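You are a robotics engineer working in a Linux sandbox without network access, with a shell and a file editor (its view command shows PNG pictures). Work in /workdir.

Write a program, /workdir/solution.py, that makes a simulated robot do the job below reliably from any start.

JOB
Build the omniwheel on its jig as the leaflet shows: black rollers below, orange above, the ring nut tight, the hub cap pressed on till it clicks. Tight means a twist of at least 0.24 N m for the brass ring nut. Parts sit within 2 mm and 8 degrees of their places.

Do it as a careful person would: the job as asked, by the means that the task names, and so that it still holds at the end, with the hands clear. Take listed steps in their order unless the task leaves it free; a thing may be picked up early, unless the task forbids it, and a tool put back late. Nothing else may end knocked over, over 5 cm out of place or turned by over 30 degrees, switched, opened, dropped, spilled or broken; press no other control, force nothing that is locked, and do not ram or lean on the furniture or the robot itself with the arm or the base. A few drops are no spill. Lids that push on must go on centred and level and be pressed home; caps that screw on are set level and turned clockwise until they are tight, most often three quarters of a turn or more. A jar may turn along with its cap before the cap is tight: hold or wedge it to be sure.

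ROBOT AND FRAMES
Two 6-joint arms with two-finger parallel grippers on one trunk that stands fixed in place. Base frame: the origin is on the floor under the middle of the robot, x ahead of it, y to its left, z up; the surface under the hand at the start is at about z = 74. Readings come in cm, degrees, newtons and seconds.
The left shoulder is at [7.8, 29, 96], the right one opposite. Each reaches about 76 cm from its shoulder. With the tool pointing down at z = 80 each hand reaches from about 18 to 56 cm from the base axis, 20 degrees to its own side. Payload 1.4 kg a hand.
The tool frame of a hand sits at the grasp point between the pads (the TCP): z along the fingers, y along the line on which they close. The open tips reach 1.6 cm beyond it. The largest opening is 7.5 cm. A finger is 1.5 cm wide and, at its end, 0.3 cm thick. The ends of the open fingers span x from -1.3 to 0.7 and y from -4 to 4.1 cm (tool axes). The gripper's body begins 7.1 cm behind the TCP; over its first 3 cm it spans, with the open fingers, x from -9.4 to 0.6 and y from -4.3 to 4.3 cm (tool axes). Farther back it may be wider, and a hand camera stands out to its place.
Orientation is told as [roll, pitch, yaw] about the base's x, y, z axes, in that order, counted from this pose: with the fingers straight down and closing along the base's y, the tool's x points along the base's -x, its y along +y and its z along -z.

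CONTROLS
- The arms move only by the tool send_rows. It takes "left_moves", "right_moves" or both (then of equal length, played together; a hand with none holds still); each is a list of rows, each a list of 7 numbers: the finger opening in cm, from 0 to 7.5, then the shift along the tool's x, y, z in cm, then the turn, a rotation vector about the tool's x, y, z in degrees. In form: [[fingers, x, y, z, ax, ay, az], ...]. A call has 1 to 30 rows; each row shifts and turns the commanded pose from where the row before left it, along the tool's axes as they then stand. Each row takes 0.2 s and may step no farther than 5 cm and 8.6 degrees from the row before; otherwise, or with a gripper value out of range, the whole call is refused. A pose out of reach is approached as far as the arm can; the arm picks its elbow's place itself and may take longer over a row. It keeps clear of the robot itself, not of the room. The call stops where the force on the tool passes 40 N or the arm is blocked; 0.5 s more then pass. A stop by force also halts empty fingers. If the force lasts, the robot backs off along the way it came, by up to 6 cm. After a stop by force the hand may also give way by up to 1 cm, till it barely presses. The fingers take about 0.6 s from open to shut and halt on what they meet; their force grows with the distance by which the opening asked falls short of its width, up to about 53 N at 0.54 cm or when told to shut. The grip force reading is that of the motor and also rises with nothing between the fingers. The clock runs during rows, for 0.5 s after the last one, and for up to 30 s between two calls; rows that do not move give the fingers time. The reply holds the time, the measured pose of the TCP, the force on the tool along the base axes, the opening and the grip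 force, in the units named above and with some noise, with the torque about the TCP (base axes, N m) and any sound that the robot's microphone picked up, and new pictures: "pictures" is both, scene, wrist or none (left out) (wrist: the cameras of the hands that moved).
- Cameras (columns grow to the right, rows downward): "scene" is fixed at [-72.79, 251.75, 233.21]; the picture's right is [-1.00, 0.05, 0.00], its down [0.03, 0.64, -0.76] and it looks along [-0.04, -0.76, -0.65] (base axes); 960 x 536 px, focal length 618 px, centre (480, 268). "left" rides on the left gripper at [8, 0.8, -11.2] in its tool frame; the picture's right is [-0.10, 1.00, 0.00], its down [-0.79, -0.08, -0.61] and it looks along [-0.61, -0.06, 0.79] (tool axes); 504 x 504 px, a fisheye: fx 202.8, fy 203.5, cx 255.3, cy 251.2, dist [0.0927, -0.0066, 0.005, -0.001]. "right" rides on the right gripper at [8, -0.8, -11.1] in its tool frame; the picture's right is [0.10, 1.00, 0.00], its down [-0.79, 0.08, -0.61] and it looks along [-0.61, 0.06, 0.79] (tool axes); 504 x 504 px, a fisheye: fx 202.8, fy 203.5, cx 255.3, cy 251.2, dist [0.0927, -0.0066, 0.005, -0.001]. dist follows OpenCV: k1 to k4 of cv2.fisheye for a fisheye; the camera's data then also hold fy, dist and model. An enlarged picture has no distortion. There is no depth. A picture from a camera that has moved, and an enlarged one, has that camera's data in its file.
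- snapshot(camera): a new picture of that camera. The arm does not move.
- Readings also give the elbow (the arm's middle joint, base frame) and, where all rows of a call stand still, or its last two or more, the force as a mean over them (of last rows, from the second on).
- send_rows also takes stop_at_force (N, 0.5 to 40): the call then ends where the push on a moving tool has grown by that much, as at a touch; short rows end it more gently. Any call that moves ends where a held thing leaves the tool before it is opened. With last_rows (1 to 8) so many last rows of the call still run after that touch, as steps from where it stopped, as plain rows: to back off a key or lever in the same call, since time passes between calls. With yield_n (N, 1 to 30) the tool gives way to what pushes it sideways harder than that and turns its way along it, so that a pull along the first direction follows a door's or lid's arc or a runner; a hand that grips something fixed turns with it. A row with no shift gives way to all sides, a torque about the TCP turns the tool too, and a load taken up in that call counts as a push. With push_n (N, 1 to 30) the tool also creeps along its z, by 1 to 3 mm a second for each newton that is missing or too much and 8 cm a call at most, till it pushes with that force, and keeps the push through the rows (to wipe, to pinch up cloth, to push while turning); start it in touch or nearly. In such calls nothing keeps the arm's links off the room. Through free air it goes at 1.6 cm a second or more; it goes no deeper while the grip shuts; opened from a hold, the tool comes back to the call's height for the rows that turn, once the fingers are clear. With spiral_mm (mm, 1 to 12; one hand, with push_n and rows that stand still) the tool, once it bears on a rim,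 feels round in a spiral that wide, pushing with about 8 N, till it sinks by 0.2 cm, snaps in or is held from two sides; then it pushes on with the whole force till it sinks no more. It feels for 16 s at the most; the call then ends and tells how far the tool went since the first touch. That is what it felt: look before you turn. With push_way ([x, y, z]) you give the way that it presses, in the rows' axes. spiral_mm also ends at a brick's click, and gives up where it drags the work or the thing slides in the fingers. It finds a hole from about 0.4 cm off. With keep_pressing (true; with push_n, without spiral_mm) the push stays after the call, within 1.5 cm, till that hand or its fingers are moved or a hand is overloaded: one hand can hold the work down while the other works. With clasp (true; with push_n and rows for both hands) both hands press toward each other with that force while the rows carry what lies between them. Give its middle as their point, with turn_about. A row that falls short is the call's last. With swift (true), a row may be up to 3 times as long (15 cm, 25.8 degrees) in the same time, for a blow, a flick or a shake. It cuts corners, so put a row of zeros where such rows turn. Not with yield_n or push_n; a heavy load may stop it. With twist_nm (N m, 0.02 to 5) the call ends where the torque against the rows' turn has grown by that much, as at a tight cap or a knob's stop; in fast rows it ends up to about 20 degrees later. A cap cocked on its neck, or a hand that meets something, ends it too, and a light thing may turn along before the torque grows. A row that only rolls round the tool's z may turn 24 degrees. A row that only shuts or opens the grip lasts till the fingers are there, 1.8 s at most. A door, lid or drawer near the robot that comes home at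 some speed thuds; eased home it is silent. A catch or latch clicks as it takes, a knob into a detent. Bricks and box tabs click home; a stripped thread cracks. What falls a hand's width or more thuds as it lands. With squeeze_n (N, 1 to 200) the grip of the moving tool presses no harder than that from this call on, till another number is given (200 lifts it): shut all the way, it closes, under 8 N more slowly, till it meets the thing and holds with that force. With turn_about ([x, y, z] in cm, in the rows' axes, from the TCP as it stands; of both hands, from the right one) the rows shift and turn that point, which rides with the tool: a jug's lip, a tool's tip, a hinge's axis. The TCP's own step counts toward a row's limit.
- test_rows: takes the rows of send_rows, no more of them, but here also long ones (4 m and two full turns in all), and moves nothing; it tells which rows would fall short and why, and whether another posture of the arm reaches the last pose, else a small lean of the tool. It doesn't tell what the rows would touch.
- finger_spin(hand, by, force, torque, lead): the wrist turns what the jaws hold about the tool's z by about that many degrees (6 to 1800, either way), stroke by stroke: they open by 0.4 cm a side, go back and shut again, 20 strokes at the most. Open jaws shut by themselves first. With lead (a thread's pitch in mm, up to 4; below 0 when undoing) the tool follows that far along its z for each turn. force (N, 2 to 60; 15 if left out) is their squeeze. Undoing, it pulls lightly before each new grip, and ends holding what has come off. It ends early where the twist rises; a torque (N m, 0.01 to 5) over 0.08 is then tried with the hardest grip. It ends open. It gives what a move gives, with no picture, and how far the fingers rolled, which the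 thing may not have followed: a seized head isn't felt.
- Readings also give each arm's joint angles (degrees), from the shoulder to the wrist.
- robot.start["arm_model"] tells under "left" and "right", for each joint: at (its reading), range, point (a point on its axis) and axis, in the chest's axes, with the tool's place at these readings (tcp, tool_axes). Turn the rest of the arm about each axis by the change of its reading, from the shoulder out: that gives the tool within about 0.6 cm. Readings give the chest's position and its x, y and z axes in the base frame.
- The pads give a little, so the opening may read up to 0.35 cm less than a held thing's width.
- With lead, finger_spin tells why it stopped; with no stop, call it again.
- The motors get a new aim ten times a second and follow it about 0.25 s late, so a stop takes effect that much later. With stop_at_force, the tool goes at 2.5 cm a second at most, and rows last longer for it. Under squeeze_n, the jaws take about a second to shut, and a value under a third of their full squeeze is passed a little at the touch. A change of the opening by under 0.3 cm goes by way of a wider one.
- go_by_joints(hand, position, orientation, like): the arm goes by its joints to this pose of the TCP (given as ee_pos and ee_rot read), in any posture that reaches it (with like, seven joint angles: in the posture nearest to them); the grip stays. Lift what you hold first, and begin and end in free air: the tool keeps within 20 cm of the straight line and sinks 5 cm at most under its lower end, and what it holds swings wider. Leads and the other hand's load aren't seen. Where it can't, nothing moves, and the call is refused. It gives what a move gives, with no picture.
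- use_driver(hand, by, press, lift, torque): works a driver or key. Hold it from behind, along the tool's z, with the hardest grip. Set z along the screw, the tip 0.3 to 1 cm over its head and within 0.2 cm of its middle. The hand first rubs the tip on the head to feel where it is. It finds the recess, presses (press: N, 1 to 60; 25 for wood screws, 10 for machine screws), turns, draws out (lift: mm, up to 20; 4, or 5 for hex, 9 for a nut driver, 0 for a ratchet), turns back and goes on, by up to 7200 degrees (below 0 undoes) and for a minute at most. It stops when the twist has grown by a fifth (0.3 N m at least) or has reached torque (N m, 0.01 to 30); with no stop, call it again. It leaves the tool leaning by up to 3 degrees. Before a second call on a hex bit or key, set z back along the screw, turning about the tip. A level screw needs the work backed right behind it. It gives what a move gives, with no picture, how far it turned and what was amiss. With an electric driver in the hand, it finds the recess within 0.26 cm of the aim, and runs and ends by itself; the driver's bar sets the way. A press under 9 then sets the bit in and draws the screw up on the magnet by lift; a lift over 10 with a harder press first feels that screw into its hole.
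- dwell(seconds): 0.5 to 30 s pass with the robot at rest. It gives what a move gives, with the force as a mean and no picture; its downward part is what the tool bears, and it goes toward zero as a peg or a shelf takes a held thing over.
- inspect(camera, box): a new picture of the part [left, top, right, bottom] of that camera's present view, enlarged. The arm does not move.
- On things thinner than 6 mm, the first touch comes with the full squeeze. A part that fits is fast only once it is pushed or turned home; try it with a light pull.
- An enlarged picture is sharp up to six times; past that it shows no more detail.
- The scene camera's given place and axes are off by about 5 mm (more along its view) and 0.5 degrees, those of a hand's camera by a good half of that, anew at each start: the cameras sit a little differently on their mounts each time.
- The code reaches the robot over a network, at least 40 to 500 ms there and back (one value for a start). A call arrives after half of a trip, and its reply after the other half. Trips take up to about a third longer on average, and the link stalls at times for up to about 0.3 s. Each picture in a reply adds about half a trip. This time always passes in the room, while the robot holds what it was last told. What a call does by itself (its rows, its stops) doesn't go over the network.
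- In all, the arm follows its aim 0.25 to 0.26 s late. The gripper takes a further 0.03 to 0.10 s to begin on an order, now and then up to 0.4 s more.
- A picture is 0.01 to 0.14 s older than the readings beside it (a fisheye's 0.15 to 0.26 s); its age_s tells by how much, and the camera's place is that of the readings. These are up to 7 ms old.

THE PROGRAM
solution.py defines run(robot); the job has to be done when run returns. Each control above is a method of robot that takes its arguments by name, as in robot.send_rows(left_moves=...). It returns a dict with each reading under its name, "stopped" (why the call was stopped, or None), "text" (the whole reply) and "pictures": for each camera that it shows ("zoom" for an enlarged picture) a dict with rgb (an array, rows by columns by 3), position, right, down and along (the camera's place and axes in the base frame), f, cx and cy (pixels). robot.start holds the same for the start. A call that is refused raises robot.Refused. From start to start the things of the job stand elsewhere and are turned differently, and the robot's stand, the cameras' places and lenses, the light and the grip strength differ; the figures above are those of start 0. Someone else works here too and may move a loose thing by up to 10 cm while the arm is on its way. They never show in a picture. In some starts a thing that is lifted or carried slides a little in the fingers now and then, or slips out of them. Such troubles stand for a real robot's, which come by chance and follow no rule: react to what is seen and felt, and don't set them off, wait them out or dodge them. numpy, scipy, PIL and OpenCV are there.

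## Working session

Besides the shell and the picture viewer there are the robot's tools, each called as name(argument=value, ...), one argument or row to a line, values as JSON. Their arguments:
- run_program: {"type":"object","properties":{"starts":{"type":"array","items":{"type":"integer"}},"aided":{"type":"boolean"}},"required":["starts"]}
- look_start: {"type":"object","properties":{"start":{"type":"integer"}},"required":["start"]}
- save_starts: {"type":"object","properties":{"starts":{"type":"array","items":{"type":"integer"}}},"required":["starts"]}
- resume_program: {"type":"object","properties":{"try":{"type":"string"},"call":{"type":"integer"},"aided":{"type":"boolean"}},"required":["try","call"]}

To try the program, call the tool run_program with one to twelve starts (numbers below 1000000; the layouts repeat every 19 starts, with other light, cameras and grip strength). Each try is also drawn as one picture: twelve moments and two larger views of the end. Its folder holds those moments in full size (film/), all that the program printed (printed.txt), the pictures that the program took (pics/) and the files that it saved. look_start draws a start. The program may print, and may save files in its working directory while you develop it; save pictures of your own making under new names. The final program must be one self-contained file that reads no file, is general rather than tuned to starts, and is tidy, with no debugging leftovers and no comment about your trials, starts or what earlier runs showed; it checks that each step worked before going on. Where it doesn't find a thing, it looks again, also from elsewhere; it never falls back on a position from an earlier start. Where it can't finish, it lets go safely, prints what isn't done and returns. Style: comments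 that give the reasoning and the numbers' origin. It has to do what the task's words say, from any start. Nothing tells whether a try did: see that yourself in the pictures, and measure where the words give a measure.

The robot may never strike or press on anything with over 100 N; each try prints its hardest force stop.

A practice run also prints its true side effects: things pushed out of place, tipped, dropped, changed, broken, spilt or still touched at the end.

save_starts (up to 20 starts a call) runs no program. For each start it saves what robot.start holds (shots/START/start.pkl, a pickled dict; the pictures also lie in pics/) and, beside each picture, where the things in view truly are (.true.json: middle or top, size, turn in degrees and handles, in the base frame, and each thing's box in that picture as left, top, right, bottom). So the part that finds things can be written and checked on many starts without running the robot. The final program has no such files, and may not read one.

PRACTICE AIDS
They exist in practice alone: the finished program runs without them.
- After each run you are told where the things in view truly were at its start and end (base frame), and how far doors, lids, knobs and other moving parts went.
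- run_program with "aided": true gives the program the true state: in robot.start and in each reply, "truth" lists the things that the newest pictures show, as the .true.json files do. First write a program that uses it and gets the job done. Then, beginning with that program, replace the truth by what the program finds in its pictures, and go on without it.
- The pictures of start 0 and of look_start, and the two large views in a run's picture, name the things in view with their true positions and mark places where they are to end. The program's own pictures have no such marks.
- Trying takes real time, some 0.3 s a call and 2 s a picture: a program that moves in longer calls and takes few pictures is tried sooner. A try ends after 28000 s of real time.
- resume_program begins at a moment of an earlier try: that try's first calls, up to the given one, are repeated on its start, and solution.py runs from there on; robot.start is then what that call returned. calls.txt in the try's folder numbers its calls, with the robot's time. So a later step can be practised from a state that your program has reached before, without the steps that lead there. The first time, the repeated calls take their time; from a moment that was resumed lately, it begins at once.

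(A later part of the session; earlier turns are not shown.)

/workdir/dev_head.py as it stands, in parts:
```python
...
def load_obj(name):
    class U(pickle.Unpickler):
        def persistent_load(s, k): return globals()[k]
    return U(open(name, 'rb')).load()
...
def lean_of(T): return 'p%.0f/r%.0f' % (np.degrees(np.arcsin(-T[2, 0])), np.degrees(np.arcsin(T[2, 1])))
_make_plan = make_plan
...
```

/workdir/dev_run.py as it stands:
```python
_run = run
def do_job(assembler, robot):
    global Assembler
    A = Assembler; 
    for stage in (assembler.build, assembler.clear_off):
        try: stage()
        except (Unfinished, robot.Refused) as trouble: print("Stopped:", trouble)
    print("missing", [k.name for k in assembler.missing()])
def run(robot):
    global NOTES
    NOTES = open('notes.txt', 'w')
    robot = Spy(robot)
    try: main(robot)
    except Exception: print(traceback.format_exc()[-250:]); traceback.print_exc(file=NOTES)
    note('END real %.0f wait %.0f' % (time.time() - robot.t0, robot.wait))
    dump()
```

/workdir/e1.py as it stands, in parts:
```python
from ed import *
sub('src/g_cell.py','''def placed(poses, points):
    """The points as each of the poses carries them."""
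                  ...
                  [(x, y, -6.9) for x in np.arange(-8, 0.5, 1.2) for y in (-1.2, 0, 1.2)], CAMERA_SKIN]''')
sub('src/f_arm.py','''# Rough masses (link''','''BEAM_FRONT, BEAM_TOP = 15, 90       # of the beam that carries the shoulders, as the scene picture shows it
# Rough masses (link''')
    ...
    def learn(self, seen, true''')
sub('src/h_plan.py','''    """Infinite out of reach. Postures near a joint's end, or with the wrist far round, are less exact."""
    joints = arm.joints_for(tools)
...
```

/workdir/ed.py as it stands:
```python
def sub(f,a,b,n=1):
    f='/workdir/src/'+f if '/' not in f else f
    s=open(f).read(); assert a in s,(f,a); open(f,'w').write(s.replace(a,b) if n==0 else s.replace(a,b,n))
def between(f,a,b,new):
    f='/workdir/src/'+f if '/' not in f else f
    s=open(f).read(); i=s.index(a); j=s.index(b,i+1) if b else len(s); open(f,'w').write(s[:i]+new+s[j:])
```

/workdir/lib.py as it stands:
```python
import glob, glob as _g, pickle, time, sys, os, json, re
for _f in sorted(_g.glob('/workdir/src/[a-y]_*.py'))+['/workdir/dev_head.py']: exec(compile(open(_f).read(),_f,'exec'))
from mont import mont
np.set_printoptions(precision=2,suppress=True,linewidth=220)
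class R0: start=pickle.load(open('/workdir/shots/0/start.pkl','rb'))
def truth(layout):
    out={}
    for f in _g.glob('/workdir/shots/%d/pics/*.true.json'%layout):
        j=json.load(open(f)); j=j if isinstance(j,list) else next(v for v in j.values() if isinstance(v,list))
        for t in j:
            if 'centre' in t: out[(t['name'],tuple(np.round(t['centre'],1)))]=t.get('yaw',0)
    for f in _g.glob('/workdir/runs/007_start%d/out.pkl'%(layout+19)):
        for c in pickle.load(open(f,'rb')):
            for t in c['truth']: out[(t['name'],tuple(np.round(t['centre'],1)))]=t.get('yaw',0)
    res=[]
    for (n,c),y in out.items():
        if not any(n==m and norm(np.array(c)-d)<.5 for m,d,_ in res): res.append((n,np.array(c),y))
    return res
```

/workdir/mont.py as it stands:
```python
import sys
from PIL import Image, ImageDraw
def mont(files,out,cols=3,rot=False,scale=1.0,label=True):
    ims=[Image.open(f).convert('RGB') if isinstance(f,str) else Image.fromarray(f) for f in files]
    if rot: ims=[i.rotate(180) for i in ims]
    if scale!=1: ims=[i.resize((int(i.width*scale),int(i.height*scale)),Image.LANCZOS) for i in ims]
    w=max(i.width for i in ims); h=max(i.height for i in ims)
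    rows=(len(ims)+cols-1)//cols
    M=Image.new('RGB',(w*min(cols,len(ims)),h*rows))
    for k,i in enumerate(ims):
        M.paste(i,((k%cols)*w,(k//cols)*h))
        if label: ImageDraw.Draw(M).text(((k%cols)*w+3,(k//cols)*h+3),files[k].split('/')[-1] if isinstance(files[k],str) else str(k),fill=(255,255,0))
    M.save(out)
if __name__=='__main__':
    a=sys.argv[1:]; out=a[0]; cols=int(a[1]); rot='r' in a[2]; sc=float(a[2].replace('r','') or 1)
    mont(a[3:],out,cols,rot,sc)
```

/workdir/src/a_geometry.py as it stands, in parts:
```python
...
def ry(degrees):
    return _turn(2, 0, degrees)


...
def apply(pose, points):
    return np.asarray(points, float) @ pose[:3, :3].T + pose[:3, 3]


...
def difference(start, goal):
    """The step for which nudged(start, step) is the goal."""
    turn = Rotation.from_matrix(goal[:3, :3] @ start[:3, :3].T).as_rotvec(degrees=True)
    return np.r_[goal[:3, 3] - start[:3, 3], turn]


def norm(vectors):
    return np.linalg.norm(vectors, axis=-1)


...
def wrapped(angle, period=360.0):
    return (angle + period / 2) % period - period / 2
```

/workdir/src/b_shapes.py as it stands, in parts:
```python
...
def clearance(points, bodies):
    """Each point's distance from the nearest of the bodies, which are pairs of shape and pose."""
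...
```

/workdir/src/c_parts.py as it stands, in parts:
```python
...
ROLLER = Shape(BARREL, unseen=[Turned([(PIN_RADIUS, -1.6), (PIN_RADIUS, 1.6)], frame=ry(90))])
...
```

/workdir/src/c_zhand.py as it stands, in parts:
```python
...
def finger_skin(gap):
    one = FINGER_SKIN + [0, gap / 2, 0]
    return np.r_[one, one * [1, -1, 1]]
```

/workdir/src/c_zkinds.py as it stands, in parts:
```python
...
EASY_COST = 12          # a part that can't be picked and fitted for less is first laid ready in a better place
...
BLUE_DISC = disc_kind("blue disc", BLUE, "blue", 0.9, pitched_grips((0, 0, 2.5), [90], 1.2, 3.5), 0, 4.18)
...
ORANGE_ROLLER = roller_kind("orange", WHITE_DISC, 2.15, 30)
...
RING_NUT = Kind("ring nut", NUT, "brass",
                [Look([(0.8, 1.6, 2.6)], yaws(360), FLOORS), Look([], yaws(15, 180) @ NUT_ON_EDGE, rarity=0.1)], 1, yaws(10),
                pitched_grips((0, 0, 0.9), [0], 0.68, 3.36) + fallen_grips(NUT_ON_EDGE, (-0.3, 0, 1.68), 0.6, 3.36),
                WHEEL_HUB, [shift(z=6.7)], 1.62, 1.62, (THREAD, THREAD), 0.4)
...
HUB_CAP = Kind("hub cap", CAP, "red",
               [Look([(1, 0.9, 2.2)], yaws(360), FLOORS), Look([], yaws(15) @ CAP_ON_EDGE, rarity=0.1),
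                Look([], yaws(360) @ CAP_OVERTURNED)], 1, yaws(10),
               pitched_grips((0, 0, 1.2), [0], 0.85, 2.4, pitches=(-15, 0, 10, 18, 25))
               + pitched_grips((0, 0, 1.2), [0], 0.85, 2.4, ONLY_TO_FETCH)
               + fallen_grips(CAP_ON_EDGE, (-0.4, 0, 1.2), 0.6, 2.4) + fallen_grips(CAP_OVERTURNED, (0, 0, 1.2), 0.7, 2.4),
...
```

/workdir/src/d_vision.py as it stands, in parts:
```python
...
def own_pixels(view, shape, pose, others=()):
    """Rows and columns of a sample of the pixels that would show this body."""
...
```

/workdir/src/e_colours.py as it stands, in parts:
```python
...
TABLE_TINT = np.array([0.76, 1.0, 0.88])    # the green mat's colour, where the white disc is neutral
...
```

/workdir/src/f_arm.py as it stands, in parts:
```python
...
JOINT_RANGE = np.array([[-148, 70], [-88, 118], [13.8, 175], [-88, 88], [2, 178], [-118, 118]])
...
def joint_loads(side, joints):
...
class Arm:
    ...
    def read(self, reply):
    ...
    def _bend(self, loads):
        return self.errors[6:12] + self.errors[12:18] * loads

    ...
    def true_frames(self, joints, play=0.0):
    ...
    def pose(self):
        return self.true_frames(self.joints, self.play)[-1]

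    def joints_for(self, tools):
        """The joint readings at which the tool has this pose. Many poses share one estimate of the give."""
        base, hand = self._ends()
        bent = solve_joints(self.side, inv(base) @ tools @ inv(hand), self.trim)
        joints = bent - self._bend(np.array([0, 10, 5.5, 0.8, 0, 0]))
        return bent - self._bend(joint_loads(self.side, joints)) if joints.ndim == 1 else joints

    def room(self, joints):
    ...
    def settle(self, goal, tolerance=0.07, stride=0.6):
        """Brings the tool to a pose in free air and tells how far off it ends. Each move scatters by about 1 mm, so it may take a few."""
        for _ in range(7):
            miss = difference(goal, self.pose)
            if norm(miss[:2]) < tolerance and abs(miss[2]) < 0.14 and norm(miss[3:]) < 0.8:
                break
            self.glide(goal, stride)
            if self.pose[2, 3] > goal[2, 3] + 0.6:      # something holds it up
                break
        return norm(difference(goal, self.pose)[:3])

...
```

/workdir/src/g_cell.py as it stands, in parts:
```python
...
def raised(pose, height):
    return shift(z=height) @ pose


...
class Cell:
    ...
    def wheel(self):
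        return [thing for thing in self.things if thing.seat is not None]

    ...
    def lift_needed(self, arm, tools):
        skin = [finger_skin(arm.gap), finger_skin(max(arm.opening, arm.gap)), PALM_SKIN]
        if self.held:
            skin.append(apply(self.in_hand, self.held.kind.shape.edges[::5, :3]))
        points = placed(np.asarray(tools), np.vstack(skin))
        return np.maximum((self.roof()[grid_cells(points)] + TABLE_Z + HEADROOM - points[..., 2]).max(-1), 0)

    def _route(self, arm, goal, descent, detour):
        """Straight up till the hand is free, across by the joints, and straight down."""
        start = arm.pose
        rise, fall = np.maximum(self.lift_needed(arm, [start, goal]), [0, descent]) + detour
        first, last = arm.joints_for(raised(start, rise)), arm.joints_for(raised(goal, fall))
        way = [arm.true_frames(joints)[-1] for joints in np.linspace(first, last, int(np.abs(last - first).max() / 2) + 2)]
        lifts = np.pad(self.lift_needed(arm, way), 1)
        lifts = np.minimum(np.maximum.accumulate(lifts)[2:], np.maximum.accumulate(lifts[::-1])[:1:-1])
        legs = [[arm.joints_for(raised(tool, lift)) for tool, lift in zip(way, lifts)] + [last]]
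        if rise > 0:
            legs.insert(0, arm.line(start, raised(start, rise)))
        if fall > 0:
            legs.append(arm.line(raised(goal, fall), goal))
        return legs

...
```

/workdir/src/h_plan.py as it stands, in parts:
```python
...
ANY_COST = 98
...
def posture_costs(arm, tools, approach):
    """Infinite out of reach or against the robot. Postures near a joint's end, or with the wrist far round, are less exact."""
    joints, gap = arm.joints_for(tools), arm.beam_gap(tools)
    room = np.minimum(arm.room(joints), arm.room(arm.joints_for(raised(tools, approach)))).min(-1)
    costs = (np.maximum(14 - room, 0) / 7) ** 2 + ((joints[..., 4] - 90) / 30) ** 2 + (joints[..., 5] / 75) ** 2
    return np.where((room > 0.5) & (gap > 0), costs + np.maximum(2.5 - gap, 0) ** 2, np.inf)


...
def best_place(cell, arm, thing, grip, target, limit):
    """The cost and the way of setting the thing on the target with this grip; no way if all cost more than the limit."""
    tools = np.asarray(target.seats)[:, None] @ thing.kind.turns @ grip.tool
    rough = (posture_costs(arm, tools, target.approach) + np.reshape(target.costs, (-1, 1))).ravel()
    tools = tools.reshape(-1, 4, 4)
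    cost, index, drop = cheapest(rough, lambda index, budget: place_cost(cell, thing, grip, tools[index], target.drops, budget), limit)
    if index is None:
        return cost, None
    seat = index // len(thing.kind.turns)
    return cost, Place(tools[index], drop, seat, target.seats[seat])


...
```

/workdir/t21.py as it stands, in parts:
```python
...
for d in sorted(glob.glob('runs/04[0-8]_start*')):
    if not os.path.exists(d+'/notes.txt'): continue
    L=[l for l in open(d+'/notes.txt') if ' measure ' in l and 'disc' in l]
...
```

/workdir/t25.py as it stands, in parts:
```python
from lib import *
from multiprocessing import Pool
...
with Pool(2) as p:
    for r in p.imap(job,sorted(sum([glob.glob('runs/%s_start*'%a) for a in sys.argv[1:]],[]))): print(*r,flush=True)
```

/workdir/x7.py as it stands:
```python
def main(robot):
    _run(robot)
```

```bash
cd /workdir && python - <<'E'
from ed import *
sub('src/f_arm.py','''        """The joint readings at which the tool has this pose. Many poses share one estimate of the give."""
''','''        """The joint readings that bring the tool to this pose, as far as their ranges allow.
        Many poses share one estimate of the give, and their joints may lie out of range."""
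''')
sub('src/f_arm.py','''        return bent - self._bend(joint_loads(self.side, joints)) if joints.ndim == 1 else joints
''','''        return np.clip(bent - self._bend(joint_loads(self.side, joints)), *JOINT_RANGE.T) if joints.ndim == 1 else joints

    def attained(self, tool):
        """Where the tool gets to when it is sent to this pose."""
        return self.true_frames(self.joints_for(tool))[-1]
''')
sub('src/f_arm.py','''        for _ in range(7):
            miss = difference(goal, self.pose)
''','''        if norm(difference(goal, self.attained(goal))[:3]) > 0.5:
            return np.inf       # out of reach, so it would stray into whatever stands near
        for _ in range(7):
            miss = difference(goal, self.pose)
''')
sub('src/g_cell.py','''        lifts = np.pad(self.lift_needed(arm, way), 1)
        lifts = np.minimum(np.maximum.accumulate(lifts)[2:], np.maximum.accumulate(lifts[::-1])[:1:-1])
        legs = [[arm.joints_for(raised(tool, lift)) for tool, lift in zip(way, lifts)] + [last]]
''','''        # The way is lifted over whatever it meets. At the end of a joint's range that shifts it, so it is checked again.
        lifts = self.lift_needed(arm, way)
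        for _ in range(4):
            lifts = np.pad(lifts, 1)
            lifts = np.minimum(np.maximum.accumulate(lifts)[2:], np.maximum.accumulate(lifts[::-1])[:1:-1])
            way = [arm.attained(raised(tool, lift)) for tool, lift in zip(way, lifts)]
            lifts = self.lift_needed(arm, way)
            if lifts.max() < 0.2:
                break
        legs = [[arm.joints_for(tool) for tool in way] + [last]]
''')
sub('src/h_plan.py','''    rough = (posture_costs(arm, tools, target.approach) + np.reshape(target.costs, (-1, 1))).ravel()
''','''    # A part may turn by some degrees between the pads, and the joints should have room to make up for that.
    cramped = np.isinf(sum(posture_costs(arm, tools @ ry(turned), target.approach) for turned in (-3, 3)))
    rough = (posture_costs(arm, tools, target.approach) + 4 * cramped + np.reshape(target.costs, (-1, 1))).ravel()
''')
E
cat > t26.py <<'E'
from lib import *
d='runs/048_start174/'
L=pickle.load(open(d+'log.pkl','rb'))
c,view,_=load_obj(d+'h267.pkl'); arm=c.working
arm.read([l for l in L if l[0]=='call' and l[1]==274][0][4])
goal=arm.true_frames(np.array([37.53,66.14,56.21,73.06,77.8,35.61]))[-1]
t=time.time(); legs=c._route(arm,goal,1,0); print(time.time()-t)
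B=[t.body for t in c.wheel()]
for leg in legs:
    print()
    for q in leg:
        T=arm.true_frames(q)[-1]
        print(q,T[:3,3],'finger %.2f held %.2f'%(clearance(apply(T,finger_skin(2)),B).min(),clearance(apply(T@c.in_hand,ROLLER.edges[:,:3]),B).min()))
# round trip consistency
rng=np.random.default_rng(0); E=[]
for f in glob.glob('runs/048_start*/inst[2-3]??.pkl')[::5]:
    c,arm,_=load_obj(f)
    for _ in range(40):
        q=rng.uniform([-30,20,22,-30,50,-60],[50,85,120,85,130,60]); T=arm.attained(arm.true_frames(q)[-1]); e=difference(T,arm.attained(T)); E.append([norm(e[:3]),norm(e[3:]),np.abs(arm.joints_for(T)-arm.joints_for(arm.true_frames(q)[-1])).max()])
print(np.percentile(E,[50,90,99,100],axis=0))
E
python t26.py
cat > t27.py <<'E'
from lib import *
from multiprocessing import Pool
def job(d):
    out=[]; notes={int(l[1:].split()[0]):l for l in open(d+'/notes.txt') if '] PLAN' in l}
    for f in sorted(glob.glob(d+'/plan???.pkl')):
        c,thing,target=load_obj(f); n=int(f[-7:-4])
        fit=len(target.seats)<=6
        r=_make_plan(c,thing,target,EASY_COST*(1+thing.laid_ready) if fit else ANY_COST)
        new='NONE' if not r else '%s %s seat %d'%(lean_of(r[0].tool),lean_of(r[1].tool),r[1].seat)
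        cr=r and np.isinf(sum(posture_costs(r[0].arm,r[1].tool[None]@ry(a),target.approach) for a in (-3,3)))[0]
        if new not in notes[n] or cr: out.append('\n   %s%s -> %s %s %s'%('' if fit else 'aside ',re.sub(r'\[[^\]]*\]','',notes[n]).strip(),new,r and (r[0].arm.name,round(float(r[1].drop),2)),'CRAMPED' if cr else ''))
    return d,len(notes),*out
with Pool(2) as p:
    for r in p.imap(job,sorted(sum([glob.glob('runs/%s_start*'%a) for a in sys.argv[1:]],[]))): print(*r,flush=True)
E
sed -i 's/^from lib import \*/from lib import *\nimport lib; _make_plan=lib._make_plan/' t27.py; time python t27.py 047 048
```

```text
0.05500030517578125

[ 7.52 78.47 28.18 87.07 52.31 -6.75] [47.65 14.14 80.62] finger 0.45 held 0.39
[ 7.52 78.22 26.9  88.   52.31 -6.74] [47.85 14.12 81.31] finger 0.74 held 1.07
[ 7.52 77.61 26.34 88.   52.31 -6.74] [48.19 14.09 81.91] finger 1.35 held 1.49
[ 7.53 76.74 26.34 88.   52.31 -6.74] [48.4  14.07 82.55] finger 1.49 held 1.49
[ 7.53 75.87 26.34 88.   52.31 -6.74] [48.6  14.04 83.2 ] finger 1.49 held 1.49

[ 7.53 70.84 26.38 87.97 52.33 -6.74] [49.55 13.95 86.96] finger 1.50 held 1.50
[ 8.89 70.23 26.39 87.97 53.49 -4.81] [49.28 13.05 87.33] finger 1.50 held 1.50
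[10.25 69.26 26.39 87.97 54.65 -2.89] [49.06 12.16 87.97] finger 1.50 held 1.50
[11.61 69.1  26.39 87.97 55.81 -0.97] [48.7  11.28 87.99] finger 1.50 held 1.44
[12.98 68.98 26.39 87.97 56.97  0.95] [48.33 10.41 87.98] finger 1.42 held 1.31
[14.34 68.7  26.39 87.97 58.13  2.87] [47.96  9.55 88.09] finger 1.29 held 1.41
[15.7  68.58 26.39 87.97 59.29  4.79] [47.57  8.69 88.09] finger 1.27 held 1.50
[17.06 68.5  26.39 87.97 60.44  6.72] [47.15  7.85 88.05] finger 1.34 held 1.50
[18.42 68.32 26.39 87.97 61.6   8.64] [46.74  7.01 88.09] finger 1.50 held 1.50
[19.78 69.03 26.39 87.97 62.76 10.56] [46.2   6.22 87.45] finger 1.50 held 1.50
[21.14 69.25 26.39 87.97 63.92 12.48] [45.71  5.41 87.18] finger 1.50 held 1.50
[22.5  69.75 28.07 87.96 65.08 14.41] [44.67  4.83 86.15] finger 1.49 held 1.50
[23.87 68.2  33.41 87.98 66.24 16.33] [42.78  4.63 85.56] finger 1.49 held 1.50
[25.23 67.3  36.68 87.97 67.4  18.26] [41.39  4.29 85.15] finger 1.50 held 1.50
[26.59 66.58 39.15 87.77 68.55 20.18] [40.27  3.89 84.84] finger 1.50 held 1.50
[27.96 65.96 41.47 86.3  69.71 22.11] [39.58  3.32 84.28] finger 1.50 held 1.50
[29.32 65.44 43.7  84.83 70.87 24.03] [38.87  2.77 83.68] finger 1.49 held 1.50
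[30.68 64.97 45.73 83.5  72.03 25.96] [38.16  2.25 83.13] finger 1.49 held 1.50
[32.05 64.47 47.52 82.45 73.19 27.88] [37.44  1.75 82.71] finger 1.49 held 1.50
[33.42 65.5  51.06 78.11 74.34 29.82] [36.71  1.28 80.22] finger 1.49 held 1.50
[34.79 65.77 53.   76.14 75.5  31.75] [35.98  0.83 79.1 ] finger 1.43 held 1.50
[36.16 65.27 54.35 75.51 76.66 33.67] [35.24  0.4  78.87] finger 1.49 held 1.50
[37.52 64.78 55.7  74.89 77.81 35.6 ] [34.5  -0.   78.64] finger 1.50 held 1.50
[37.52 65.13 55.86 74.42 77.8  35.6 ] [34.49  0.   78.3 ] finger 1.50 held 1.50

[37.53 65.62 56.05 73.73 77.8  35.61] [34.49  0.   77.8 ] finger 1.50 held 1.50
[37.53 66.14 56.21 73.05 77.8  35.61] [34.49  0.   77.3 ] finger 1.44 held 1.50
[[0.   0.   0.01]
 [0.01 0.01 0.02]
 [0.01 0.02 0.17]
 [0.02 0.02 0.28]]
runs/047_start158 23 
   PLAN grey disc  left w 5.71 open 7.21 drop 0.0 p20/r-0 p20/r0 seat 0  0.1s -> p35/r-0 p35/r0 seat 0 ('left', 0.0)  
   PLAN black roller  left w 2.0 open 3.5 drop 0.38 p35/r0 p30/r-30 seat 0  1.0s -> p41/r6 p33/r-36 seat 0 ('left', 0.26)  
   PLAN orange roller  right w 2.0 open 3.5 drop 0.37 p10/r-0 p9/r30 seat 4  1.9s -> p20/r-0 p17/r30 seat 4 ('right', 0.38) 
runs/047_start159 24 
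   PLAN black roller  left w 2.0 open 3.5 drop 0.38 p35/r6 p30/r-30 seat 0  0.7s -> p35/r6 p32/r-24 seat 0 ('left', 0.5)  
   PLAN black roller  right w 2.0 open 3.5 drop 0.26 p41/r-6 p33/r36 seat 5  0.8s -> p41/r-6 p35/r30 seat 5 ('right', 0.38)  
   PLAN orange roller  left w 3.2 open 4.7 drop 0.84 p0/r0 p18/r0 seat 5  2.0s -> p0/r0 p24/r0 seat 5 ('left', 0.86) 
runs/047_start160 20 
   PLAN black roller  right w 2.0 open 3.5 drop 0.74 p28/r0 p27/r12 seat 5  3.0s -> p28/r0 p28/r6 seat 5 ('right', 0.82) 
runs/047_start161 22 
   PLAN orange roller  right w 3.2 open 4.7 drop 0.9 p30/r0 p36/r0 seat 0  0.6s -> p30/r0 p42/r0 seat 0 ('right', 0.91)  
   aside PLAN hub cap  right w 2.4 open 3.9 drop 0.0 p-1/r1 p-0/r0 seat 1  0.1s -> p-1/r1 p-0/r0 seat 3 ('right', 0.0) 
runs/047_start162 21 
   PLAN black roller  left w 3.2 open 4.7 drop 0.81 p-0/r-0 p12/r0 seat 5  1.7s -> p41/r6 p35/r30 seat 5 ('right', 0.38)  
   PLAN orange roller  right w 3.2 open 4.7 drop 0.9 p24/r0 p36/r0 seat 0  3.1s -> p24/r0 p42/r0 seat 0 ('right', 0.91)  
   aside PLAN hub cap  right w 2.4 open 3.9 drop 0.0 p9/r1 p10/r0 seat 2  0.1s -> p9/r1 p10/r0 seat 3 ('right', 0.0) 
runs/047_start163 24
runs/047_start164 21 
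   PLAN black roller  left w 2.0 open 3.5 drop 0.38 p42/r-6 p35/r-30 seat 0  0.9s -> p42/r-6 p38/r-24 seat 0 ('left', 0.5)  
   PLAN black roller  left w 3.2 open 4.7 drop 0.86 p-6/r-0 p24/r0 seat 5  1.1s -> p-6/r-0 p60/r0 seat 5 ('left', 0.9) 
runs/047_start166 19
runs/047_start168 24 
   PLAN black roller  right w 2.0 open 3.5 drop 0.38 p34/r5 p30/r30 seat 5  0.9s -> p41/r5 p33/r36 seat 5 ('right', 0.26)  
   PLAN orange roller  right w 2.0 open 3.5 drop 0.38 p20/r-6 p17/r-30 seat 1  1.0s -> p20/r-6 p18/r-24 seat 1 ('right', 0.5) 
runs/047_start169 21 
   PLAN orange roller  right w 2.0 open 3.5 drop 0.37 p10/r0 p9/r30 seat 4  3.1s -> p20/r-6 p17/r30 seat 4 ('right', 0.38) 
runs/047_start170 19 
   PLAN orange roller  right w 2.0 open 3.5 drop 0.38 p20/r-0 p17/r-30 seat 1  8.8s -> p35/r6 p30/r-30 seat 0 ('left', 0.38) 
runs/047_start175 21 
   PLAN grey disc  left w 5.71 open 7.21 drop 0.0 p48/r-0 p48/r0 seat 0  0.0s -> p42/r-0 p42/r0 seat 0 ('left', 0.0) 
runs/048_start1000 22 
   PLAN black roller  NONE 0.9s -> p41/r12 p38/r-24 seat 0 ('left', 0.5)  
   PLAN hub cap  left w 2.4 open 3.9 drop 0.15 p18/r-1 p18/r0 seat 0  0.4s -> p25/r-1 p25/r0 seat 0 ('left', 0.15) 
runs/048_start167 22 
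   aside PLAN ring nut  right w 3.36 open 4.86 drop 0.0 p-15/r0 p-15/r0 seat 3  1.0s -> p-15/r0 p-15/r0 seat 2 ('right', 0.0) 
runs/048_start171 10 
   PLAN black roller  left w 2.0 open 3.5 drop 0.26 p28/r6 p22/r36 seat 4  1.2s -> p20/r6 p18/r24 seat 4 ('left', 0.5) 
runs/048_start172 21
runs/048_start173 24 
   PLAN orange roller  right w 3.2 open 4.7 drop 0.88 p30/r0 p30/r0 seat 0  3.3s -> p30/r0 p36/r0 seat 0 ('right', 0.9)  
   PLAN orange roller  right w 3.2 open 4.7 drop 0.88 p18/r0 p30/r0 seat 0  3.0s -> p18/r0 p36/r0 seat 0 ('right', 0.9)  
   aside PLAN hub cap  right w 2.4 open 3.9 drop 0.0 p48/r1 p48/r0 seat 1  0.1s -> p48/r1 p48/r0 seat 2 ('right', 0.0) 
runs/048_start174 9 
   PLAN black roller  left w 2.0 open 3.5 drop 0.25 p38/r4 p-12/r-36 seat 1  0.9s -> p38/r4 p-12/r-36 seat 1 ('left', 0.25) CRAMPED
runs/048_start176 26
runs/048_start184 33
runs/048_start2001 22
runs/048_start30002 24 
   PLAN black roller  left w 2.0 open 3.5 drop 0.22 p10/r-0 p7/r42 seat 3  0.6s -> p48/r0 p-0/r0 seat 3 ('right', 0.73) 
runs/048_start400003 21
runs/048_start77777 24 
   PLAN black roller  left w 3.2 open 4.7 drop 0.81 p-0/r-0 p12/r0 seat 5  2.6s -> p-0/r-0 p18/r0 seat 5 ('left', 0.84)  
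   PLAN orange roller  right w 3.2 open 4.7 drop 0.9 p24/r0 p36/r0 seat 0  0.8s -> p24/r0 p42/r0 seat 0 ('right', 0.91) 
real	1m34.311s
user	3m2.335s
sys	0m0.267s
```

```bash
cd /workdir && cp old/src_048/h_plan.py src/h_plan.py && diff -r old/src_048 src; cat mk.sh res.sh final.sh; cat src/d_vision.py | head -210
```

```text
diff -r old/src_048/c_zkinds.py src/c_zkinds.py
95c95
< FIXED_RACK = Kind("rack", RACK, "steel", [Look([(0.5, 5.5, 8.5)], yaws(4, 180))], 2)
---
> FIXED_RACK = Kind("rack", RACK, "pale", [Look([(0.5, 5.5, 8.5)], yaws(4, 180))], 2)
103,104c103,104
< GREY_DISC = disc_kind("grey disc", GREY, "grey", 1.3, pitched_grips((0, 0, 1.3), [90], 0.95, 2 * POCKET_FLOOR), 30, 0.7)
< WHITE_DISC = disc_kind("white disc", WHITE, "white", 2.15, pitched_grips((0, 0, 2.15), [0], 0.95, 2 * POCKET_FLOOR), 0, 2.0)
---
> GREY_DISC = disc_kind("grey disc", GREY, "pale", 1.3, pitched_grips((0, 0, 1.3), [90], 0.95, 2 * POCKET_FLOOR), 30, 0.7)
> WHITE_DISC = disc_kind("white disc", WHITE, "pale", 2.15, pitched_grips((0, 0, 2.15), [0], 0.95, 2 * POCKET_FLOOR), 0, 2.0)
diff -r old/src_048/e_colours.py src/e_colours.py
42,44c42
<             "steel": plain & (value > 0.58),
<             "grey": plain & (value > 0.58) & ((value < 1.15) | (saturation > 0.045)),
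<             "white": plain & (value > 1.1) & (saturation < 0.075),
---
>             "pale": plain & (value > 0.58),
diff -r old/src_048/f_arm.py src/f_arm.py
154c154,155
<         """The joint readings at which the tool has this pose. Many poses share one estimate of the give."""
---
>         """The joint readings that bring the tool to this pose, as far as their ranges allow.
>         Many poses share one estimate of the give, and their joints may lie out of range."""
158c159,163
<         return bent - self._bend(joint_loads(self.side, joints)) if joints.ndim == 1 else joints
---
>         return np.clip(bent - self._bend(joint_loads(self.side, joints)), *JOINT_RANGE.T) if joints.ndim == 1 else joints
> 
>     def attained(self, tool):
>         """Where the tool gets to when it is sent to this pose."""
>         return self.true_frames(self.joints_for(tool))[-1]
315a321,322
>         if norm(difference(goal, self.attained(goal))[:3]) > 0.5:
>             return np.inf       # out of reach, so it would stray into whatever stands near
diff -r old/src_048/g_cell.py src/g_cell.py
156,158c156,165
<         lifts = np.pad(self.lift_needed(arm, way), 1)
<         lifts = np.minimum(np.maximum.accumulate(lifts)[2:], np.maximum.accumulate(lifts[::-1])[:1:-1])
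<         legs = [[arm.joints_for(raised(tool, lift)) for tool, lift in zip(way, lifts)] + [last]]
---
>         # The way is lifted over whatever it meets. At the end of a joint's range that shifts it, so it is checked again.
>         lifts = self.lift_needed(arm, way)
>         for _ in range(4):
>             lifts = np.pad(lifts, 1)
>             lifts = np.minimum(np.maximum.accumulate(lifts)[2:], np.maximum.accumulate(lifts[::-1])[:1:-1])
>             way = [arm.attained(raised(tool, lift)) for tool, lift in zip(way, lifts)]
>             lifts = self.lift_needed(arm, way)
>             if lifts.max() < 0.2:
>                 break
>         legs = [[arm.joints_for(tool) for tool in way] + [last]]
310c317
<         upper layer and fits both; the white one's fits the grey disc worse by 0.15 or more."""
---
>         upper layer and fits both; the white one's fits the grey disc worse by about 0.15, and sunk 8 mm into the table."""
313,314c320,321
<         grey, white = (self.measure(view, disc, place, others).support for disc in (GREY_DISC, WHITE_DISC))
<         return (kind is WHITE_DISC) != (white > grey - 0.06)
---
>         grey, white = (self.measure(view, disc, place, others) for disc in (GREY_DISC, WHITE_DISC))
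>         return (kind is WHITE_DISC) != (white.support > grey.support - 0.06 and white.pose[2, 3] > TABLE_Z - 0.35)
322,323c329,330
<             colour = coloured(arm, [view], kind, fit.pose, others)
<             if colour < 0.25 or any(norm(fit.pose[:3, 3] - thing.pose[:3, 3]) < 1.4 for thing in self.every(kind)):
---
>             found, colour = Thing(kind, fit), coloured(arm, [view], kind, fit.pose, others)
>             if colour < 0.25 or any(thing.kind.colour == kind.colour and norm(found.middle - thing.middle) < 1.4 for thing in self.things):
328c335
<             self.things.append(Thing(kind, fit))
---
>             self.things.append(found)
#!/bin/sh
cd /workdir && cat src/[a-y]_*.py dev_head.py dev_run.py "$@" > solution.py && python -c "import solution"
#!/bin/sh
cd /workdir; cat > xr.py <<E
def main(robot):
    c = resumed(robot, '$1')
    $2
    do_job(c, robot)
E
./mk.sh xr.py
#!/bin/sh
cd /workdir && cat src/[a-y]_*.py > solution.py && python -c "import solution" && wc solution.py


# ---------------------------------------------------------------- pictures

class Camera:
    """A picture's lens at a pose (x right, y down, z ahead). hand: the bodies of the hand that carries it."""

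    def __init__(self, picture, pose, hand=()):
        self.pose, self.hand = pose, list(hand)
        self.focal = np.array([picture["f"], picture.get("fy", picture["f"])])
        self.centre = np.array([picture["cx"], picture["cy"]]) - 0.5
        self.fisheye = picture.get("dist")
        self.size = np.array(picture["rgb"].shape[1::-1])

    def _bent(self, angle):
        return angle * np.polyval(np.r_[self.fisheye[::-1], 1], angle ** 2)

    def pixels(self, points):
        local = apply(inv(self.pose), points)
        if self.fisheye is None:
            return self.centre + self.focal * local[..., :2] / np.maximum(local[..., 2:], 1e-3)
        angle = np.arctan2(norm(local[..., :2]), local[..., 2])
        return self.centre + self.focal * unit(local[..., :2]) * self._bent(np.minimum(angle, 1.6))[..., None]

    def rays(self, pixels):
        flat = (np.asarray(pixels, float) - self.centre) / self.focal
        if self.fisheye is not None:
            angles = np.linspace(0, 1.5, 300)
            flat = unit(flat) * np.tan(np.interp(norm(flat), self._bent(angles), angles))[..., None]
        return unit(np.concatenate([flat, np.ones_like(flat[..., :1])], -1)) @ self.pose[:3, :3].T

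    def on_plane(self, pixels, z):
        rays, eye = self.rays(pixels), self.pose[:3, 3]
        return eye + rays * (z - eye[2]) / np.minimum(rays[..., 2:], -1e-3)

    def shows(self, pixels, border=3):
        return ((pixels > border) & (pixels < self.size - 1 - border)).all(-1)

    def facing(self, centre, offsets):
        """Points at these offsets from the centre, in the plane that faces the camera."""
        sight = unit(centre - self.pose[:3, 3])
        across = unit(np.cross(sight, self.pose[:3, 1]))
        return centre + offsets @ [across, np.cross(sight, across)]

    def scale_at(self, point):
        """Pixels per cm."""
        return self.focal[0] / norm(point - self.pose[:3, 3])


class View(Camera):
    """A picture with its camera."""

    def __init__(self, picture, pose, hand=()):
        super().__init__(picture, pose, hand)
        self.rgb = picture["rgb"]
        self.smooth = cv2.GaussianBlur(self.rgb.astype(np.float32), (0, 0), 0.9)
        # Slopes are scaled by the brightness round about, so that edges in the shade count too.
        gain = 1 / np.sqrt(cv2.GaussianBlur(self.smooth.mean(2), (0, 0), 6) + 10)[..., None]
        self.slope_x = cv2.Sobel(self.smooth, cv2.CV_32F, 1, 0) / 8 * gain
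        self.slope_y = cv2.Sobel(self.smooth, cv2.CV_32F, 0, 1) / 8 * gain

    def move(self, motion):
        self.pose = motion @ self.pose
        self.hand = [(shape, motion @ pose) for shape, pose in self.hand]

    def edge_strength(self, pixels, normals):
        """The colour's change along the normals, and across them. pixels: n x m x 2."""
        grid = pixels.astype(np.float32)
        dx, dy = (cv2.remap(slope, grid, None, cv2.INTER_LINEAR) for slope in (self.slope_x, self.slope_y))
        nx, ny = normals[:, None, :1], normals[:, None, 1:]
        return norm(dx * nx + dy * ny), norm(dx * ny - dy * nx)


FAINT_EDGE = 0.22   # slope at which an edge counts by half; the cameras' grain gives about 0.08
SIGHT_STEPS = np.cumsum(np.linspace(0.08, 0.45, 44))    # 12 cm along a line of sight, which passes the tallest part


def edge_weight(along, across):
    """From 0 to 1 with the edge's contrast; 0 where it runs over 30 degrees off the expected direction."""
    square = np.maximum(along ** 2 - 3 * across ** 2, 0)
    return square / (along ** 2 + FAINT_EDGE ** 2)


def visible_edges(view, shape, pose, others=(), most=700):
    """The shape's edges (in its own frame) that neither it nor the other bodies hide."""
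    eye = view.pose[:3, 3]
    edges = shape.edges_from(apply(inv(pose), eye))
    edges = edges[view.shows(view.pixels(apply(pose, edges[:, :3])))]
    if len(edges) > most:
        edges = edges[np.linspace(0, len(edges) - 1, most).astype(int)]
    points = apply(pose, edges[:, :3])
    sight = points[:, None] + unit(eye - points)[:, None] * SIGHT_STEPS[:, None]
    return edges[(clearance(sight, [(shape, pose), *view.hand, *others]) > -0.025).all(1)]


def projected(view, edges, pose):
    """Pixels of the edge points and the edges' normals in the picture."""
    edges = moved_edges(pose, edges)
    pixels = view.pixels(edges[:, :3])
    return pixels, unit(view.pixels(edges[:, :3] + 0.01 * edges[:, 3:]) - pixels)[:, ::-1] * [1, -1]


def edge_candidates(view, pixels, normals, reach):
    """For each point, offsets along its normal and a weight that is above zero at edges only."""
    offsets = np.arange(-np.ceil(reach) - 1, np.ceil(reach) + 2)
    along, across = view.edge_strength(pixels[:, None] + normals[:, None] * offsets[:, None], normals)
    before, here, after = along[:, :-2], along[:, 1:-1], along[:, 2:]
    peak = (here > before) & (here >= after)
    fraction = np.where(peak, (after - before) / np.maximum(2 * (2 * here - before - after), 1e-9), 0)
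    return offsets[1:-1] + fraction, peak * edge_weight(here, across[:, 1:-1])


class Fit:
    """A fitted pose. support: the share of the visible edges that the picture bears out."""

    def __init__(self, pose, covariance, support=0.0):
        self.pose, self.covariance, self.support = pose, covariance, support


def edge_evidence(view, edges, pose, window):
    """The picture's edges near each model point, and how that point moves across them with the pose."""
    pixels, normals = projected(view, edges, pose)
    slopes = np.stack([((view.pixels(apply(nudged(pose, step), edges[:, :3])) - pixels) * normals).sum(1)
                       for step in 0.01 * np.eye(6)], 1) / 0.01
    return (*edge_candidates(view, pixels, normals, 3 * window), slopes)


def fit_pose(views, shape, pose, spread, others=(), reach=0.2):
    """Draws the shape's edges onto those of one or more pictures, from a pose that is within reach cm of them.

    spread: how far off that pose may be, as six standard deviations in the outer axes or as their
    covariance. Each model point weighs all picture edges near it, in a window that narrows from round to round.
    """
    views = views if isinstance(views, list) else [views]
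    expected, spread = pose, np.asarray(spread, float)
    covariance = spread if spread.ndim == 2 else np.diag(spread ** 2)
    prior = np.linalg.inv(covariance)
    widest = max(2.0, reach * views[0].scale_at(apply(pose, shape.middle)))
    for round_, window in enumerate(np.r_[np.geomspace(widest, 1.0, 7), 1.0]):
        if round_ % 3 == 0:
            in_sight = [(view, visible_edges(view, shape, pose, others)) for view in views]
            in_sight = [(view, edges) for view, edges in in_sight if len(edges) >= 12]
            if not in_sight:
                return Fit(pose, covariance)
        offsets, strengths, slopes = map(np.vstack, zip(*[edge_evidence(view, edges, pose, window) for view, edges in in_sight]))
        step, so_far = np.zeros(6), difference(expected, pose)
        for _ in range(5):
            nearness = strengths * np.exp(-0.5 * ((offsets - (slopes @ step)[:, None]) / window) ** 2)
            # Neighbouring points err alike, so all of them together count as some thirty measurements.
            weights = nearness / (nearness.sum(1, keepdims=True) + 0.2) / window ** 2 * 30 / max(len(slopes), 100)
            information = slopes.T @ (slopes * weights.sum(1, keepdims=True))
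            step = np.linalg.solve(information + prior, slopes.T @ (weights * offsets).sum(1) - prior @ so_far)
        pose = nudged(pose, step)
    # Less than 3 cm of edge could fit by chance, and counts for less.
    return Fit(pose, np.linalg.inv(information + prior), nearness.max(1).sum() / max(len(nearness), 3 / EDGE_STEP))


def best_of(fits):
    return max(fits, key=lambda fit: fit.support)


def slide_search(view, shape, poses, reach, others=(), keep=3):
    """Slides the edges of each pose over the picture by up to reach cm; gives the best poses."""
    middle = apply(poses[0], shape.middle)
    scale = view.scale_at(middle)
    cell = max(2, round(0.1 * scale))
    span = int(reach * scale / cell) + 1
    maps = []       # one for each direction of an edge, in cells of about 1 mm
    for nx, ny in polar(1, np.arange(0, 180, 22.5)).astype(np.float32):
        along = norm(view.slope_x * nx + view.slope_y * ny)
        weight = edge_weight(along / 2, norm(view.slope_x * ny - view.slope_y * nx) / 2)
        small = cv2.resize(weight, None, fx=1 / cell, fy=1 / cell, interpolation=cv2.INTER_AREA)
        # Taking off the wider surroundings keeps clutter from attracting the model.
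        maps.append(np.pad(cv2.GaussianBlur(small, (0, 0), 0.8) - 0.7 * cv2.GaussianBlur(small, (0, 0), 4), span + 1))
    windows = np.lib.stride_tricks.sliding_window_view(np.array(maps), (2 * span + 1,) * 2, axis=(1, 2))
    found = []
    for pose in poses:
        edges = visible_edges(view, shape, pose, others, most=350)
        if len(edges) < 12:
            continue
        pixels, normals = projected(view, edges, pose)
        layer = np.round(np.degrees(np.arctan2(normals[:, 1], normals[:, 0])) / 22.5).astype(int) % 8
        column, row = ((pixels + 0.5) / cell).astype(int).T + 1
        score = windows[layer, row, column].mean(0)
        down, right = np.array(np.unravel_index(score.argmax(), score.shape)) - span
        middle = apply(pose, shape.middle)
        there = view.on_plane(view.pixels(middle) + cell * np.array([right, down]), middle[2])
        found.append((score.max(), shift(*(there - middle)) @ pose))
    return [pose for _, pose in sorted(found, key=lambda entry: -entry[0])[:keep]] or poses[:1]


def best_fit(view, shape, poses, spread, reach, others=()):
    """The best supported fit that is within reach cm of one of the poses."""
    starts = slide_search(view, shape, poses, reach, others)
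    return best_of(fit_pose(view, shape, start, spread, others, 0.25) for start in starts)


def own_pixels(view, shape, pose, others=()):
    """Rows and columns of a sample of the pixels that would show this body."""
    middle, eye = apply(pose, shape.middle), view.pose[:3, 3]
    plane = view.facing(middle, shape.radius * np.mgrid[-1:1:22j, -1:1:22j].reshape(2, -1).T)
    sight = plane[:, None] + unit(plane - eye)[:, None] * np.arange(-shape.radius - 8, shape.radius, 0.25)[:, None]
    inside = clearance(sight, [(shape, pose)]) < -0.05
    hidden = np.cumsum(clearance(sight, [*view.hand, *others]) < 0, axis=1) > 0
    pixels = view.pixels(plane[(inside & ~hidden).any(1)])
    return tuple(np.round(pixels[view.shows(pixels)]).astype(int).T[::-1])
```

```bash
cd /workdir && for k in "hub cap" "ring nut" "orange roller" "black roller" "blue disc" "hub [lr]" "rack"; do echo "$k:"; grep -H "measure $k" runs/04[0-8]*/notes.txt | awk '{s=$(NF-2); c=$NF; split($1,a,"/"); if (s>0.47) print c, s, substr(a[2],10)}' | sort -n | head -9 | tr '\n' ';'; echo; done
cat > t28.py <<'E'
from lib import *
from collections import defaultdict
R=defaultdict(list)
for f in sorted(glob.glob('runs/04[0-8]_start*/m[01]??.pkl')):
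    mat,view,kind,_,place,others,fit=load_obj(f)
    if fit.support<0.5 or kind not in (HUB_CAP,RING_NUT,ORANGE_ROLLER,BLUE_DISC): continue
    px=view.smooth[own_pixels(view,kind.shape,fit.pose,others)]
    if len(px)<30: continue
    h,s,v=cv2.cvtColor(np.float32(px/mat*TABLE_TINT)[None],cv2.COLOR_RGB2HSV)[0].T; h=wrapped(h-150)+150
    R[kind.name].append([np.median(h),np.median(s),np.percentile(s,25)])
for k,v in R.items(): print(k,len(v)); print(np.percentile(v,[0,2,10,50,90,98,100],axis=0).T)
E
python t28.py
```

```text
hub cap:
0.0 0.6 162;0.7 0.56 162;0.82 0.64 126;0.82 0.66 171;0.85 0.67 122;0.85 0.72 147;0.85 0.74 166;0.86 0.71 128;0.87 0.69 160;
ring nut:
0.6 0.48 148;0.93 0.49 148;0.93 0.49 77777;0.94 0.5 167;0.94 0.5 400003;0.96 0.61 167;0.97 0.52 164;0.97 0.59 400003;0.97 0.6 148;
orange roller:
0.82 0.68 125;0.93 0.49 151;0.93 0.56 169;0.95 0.5 152;0.95 0.53 163;0.95 0.54 124;0.95 0.56 126;0.95 0.56 174;0.95 0.58 174;
black roller:
0.0 0.73 168;0.0 0.77 155;0.06 0.51 146;0.13 0.61 176;0.65 0.69 119;0.76 0.64 163;0.78 0.5 147;0.78 0.77 119;0.83 0.49 176;
blue disc:
0.98 0.73 158;0.99 0.72 167;1.0 0.63 155;1.0 0.66 123;1.0 0.66 163;1.0 0.66 176;1.0 0.67 119;1.0 0.68 136;1.0 0.68 184;
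hub [lr]:
0.58 0.57 153;0.61 0.52 166;0.61 0.54 30002;0.63 0.56 172;0.64 0.51 147;0.65 0.49 119;0.65 0.53 128;0.65 0.65 157;0.66 0.48 119;
rack:
0.83 0.74 165;0.85 0.78 162;0.86 0.73 126;0.89 0.69 173;0.89 0.8 157;0.89 0.81 171;0.9 0.85 175;0.91 0.8 121;0.91 0.8 122;
blue disc 48
[[218.08 218.17 218.37 219.32 220.13 221.13 221.67]
 [  0.61   0.62   0.64   0.67   0.68   0.71   0.71]
 [  0.57   0.57   0.63   0.65   0.66   0.67   0.67]]
ring nut 48
[[39.8  39.82 40.19 41.04 42.98 43.61 43.63]
 [ 0.68  0.7   0.72  0.75  0.77  0.8   0.81]
 [ 0.61  0.64  0.71  0.73  0.76  0.79  0.8 ]]
hub cap 48
[[-0.41 -0.16  0.29  0.89  1.52  2.    2.04]
 [ 0.55  0.55  0.63  0.67  0.7   0.7   0.72]
 [ 0.46  0.47  0.53  0.64  0.68  0.69  0.69]]
orange roller 287
[[18.47 18.75 19.1  19.74 20.71 21.37 21.93]
 [ 0.76  0.79  0.8   0.82  0.84  0.85  0.86]
 [ 0.7   0.76  0.77  0.79  0.81  0.83  0.85]]
```

```bash
cd /workdir && ./mk.sh x7.py && cp -r src old/src_049
```

```text
(no output)
```

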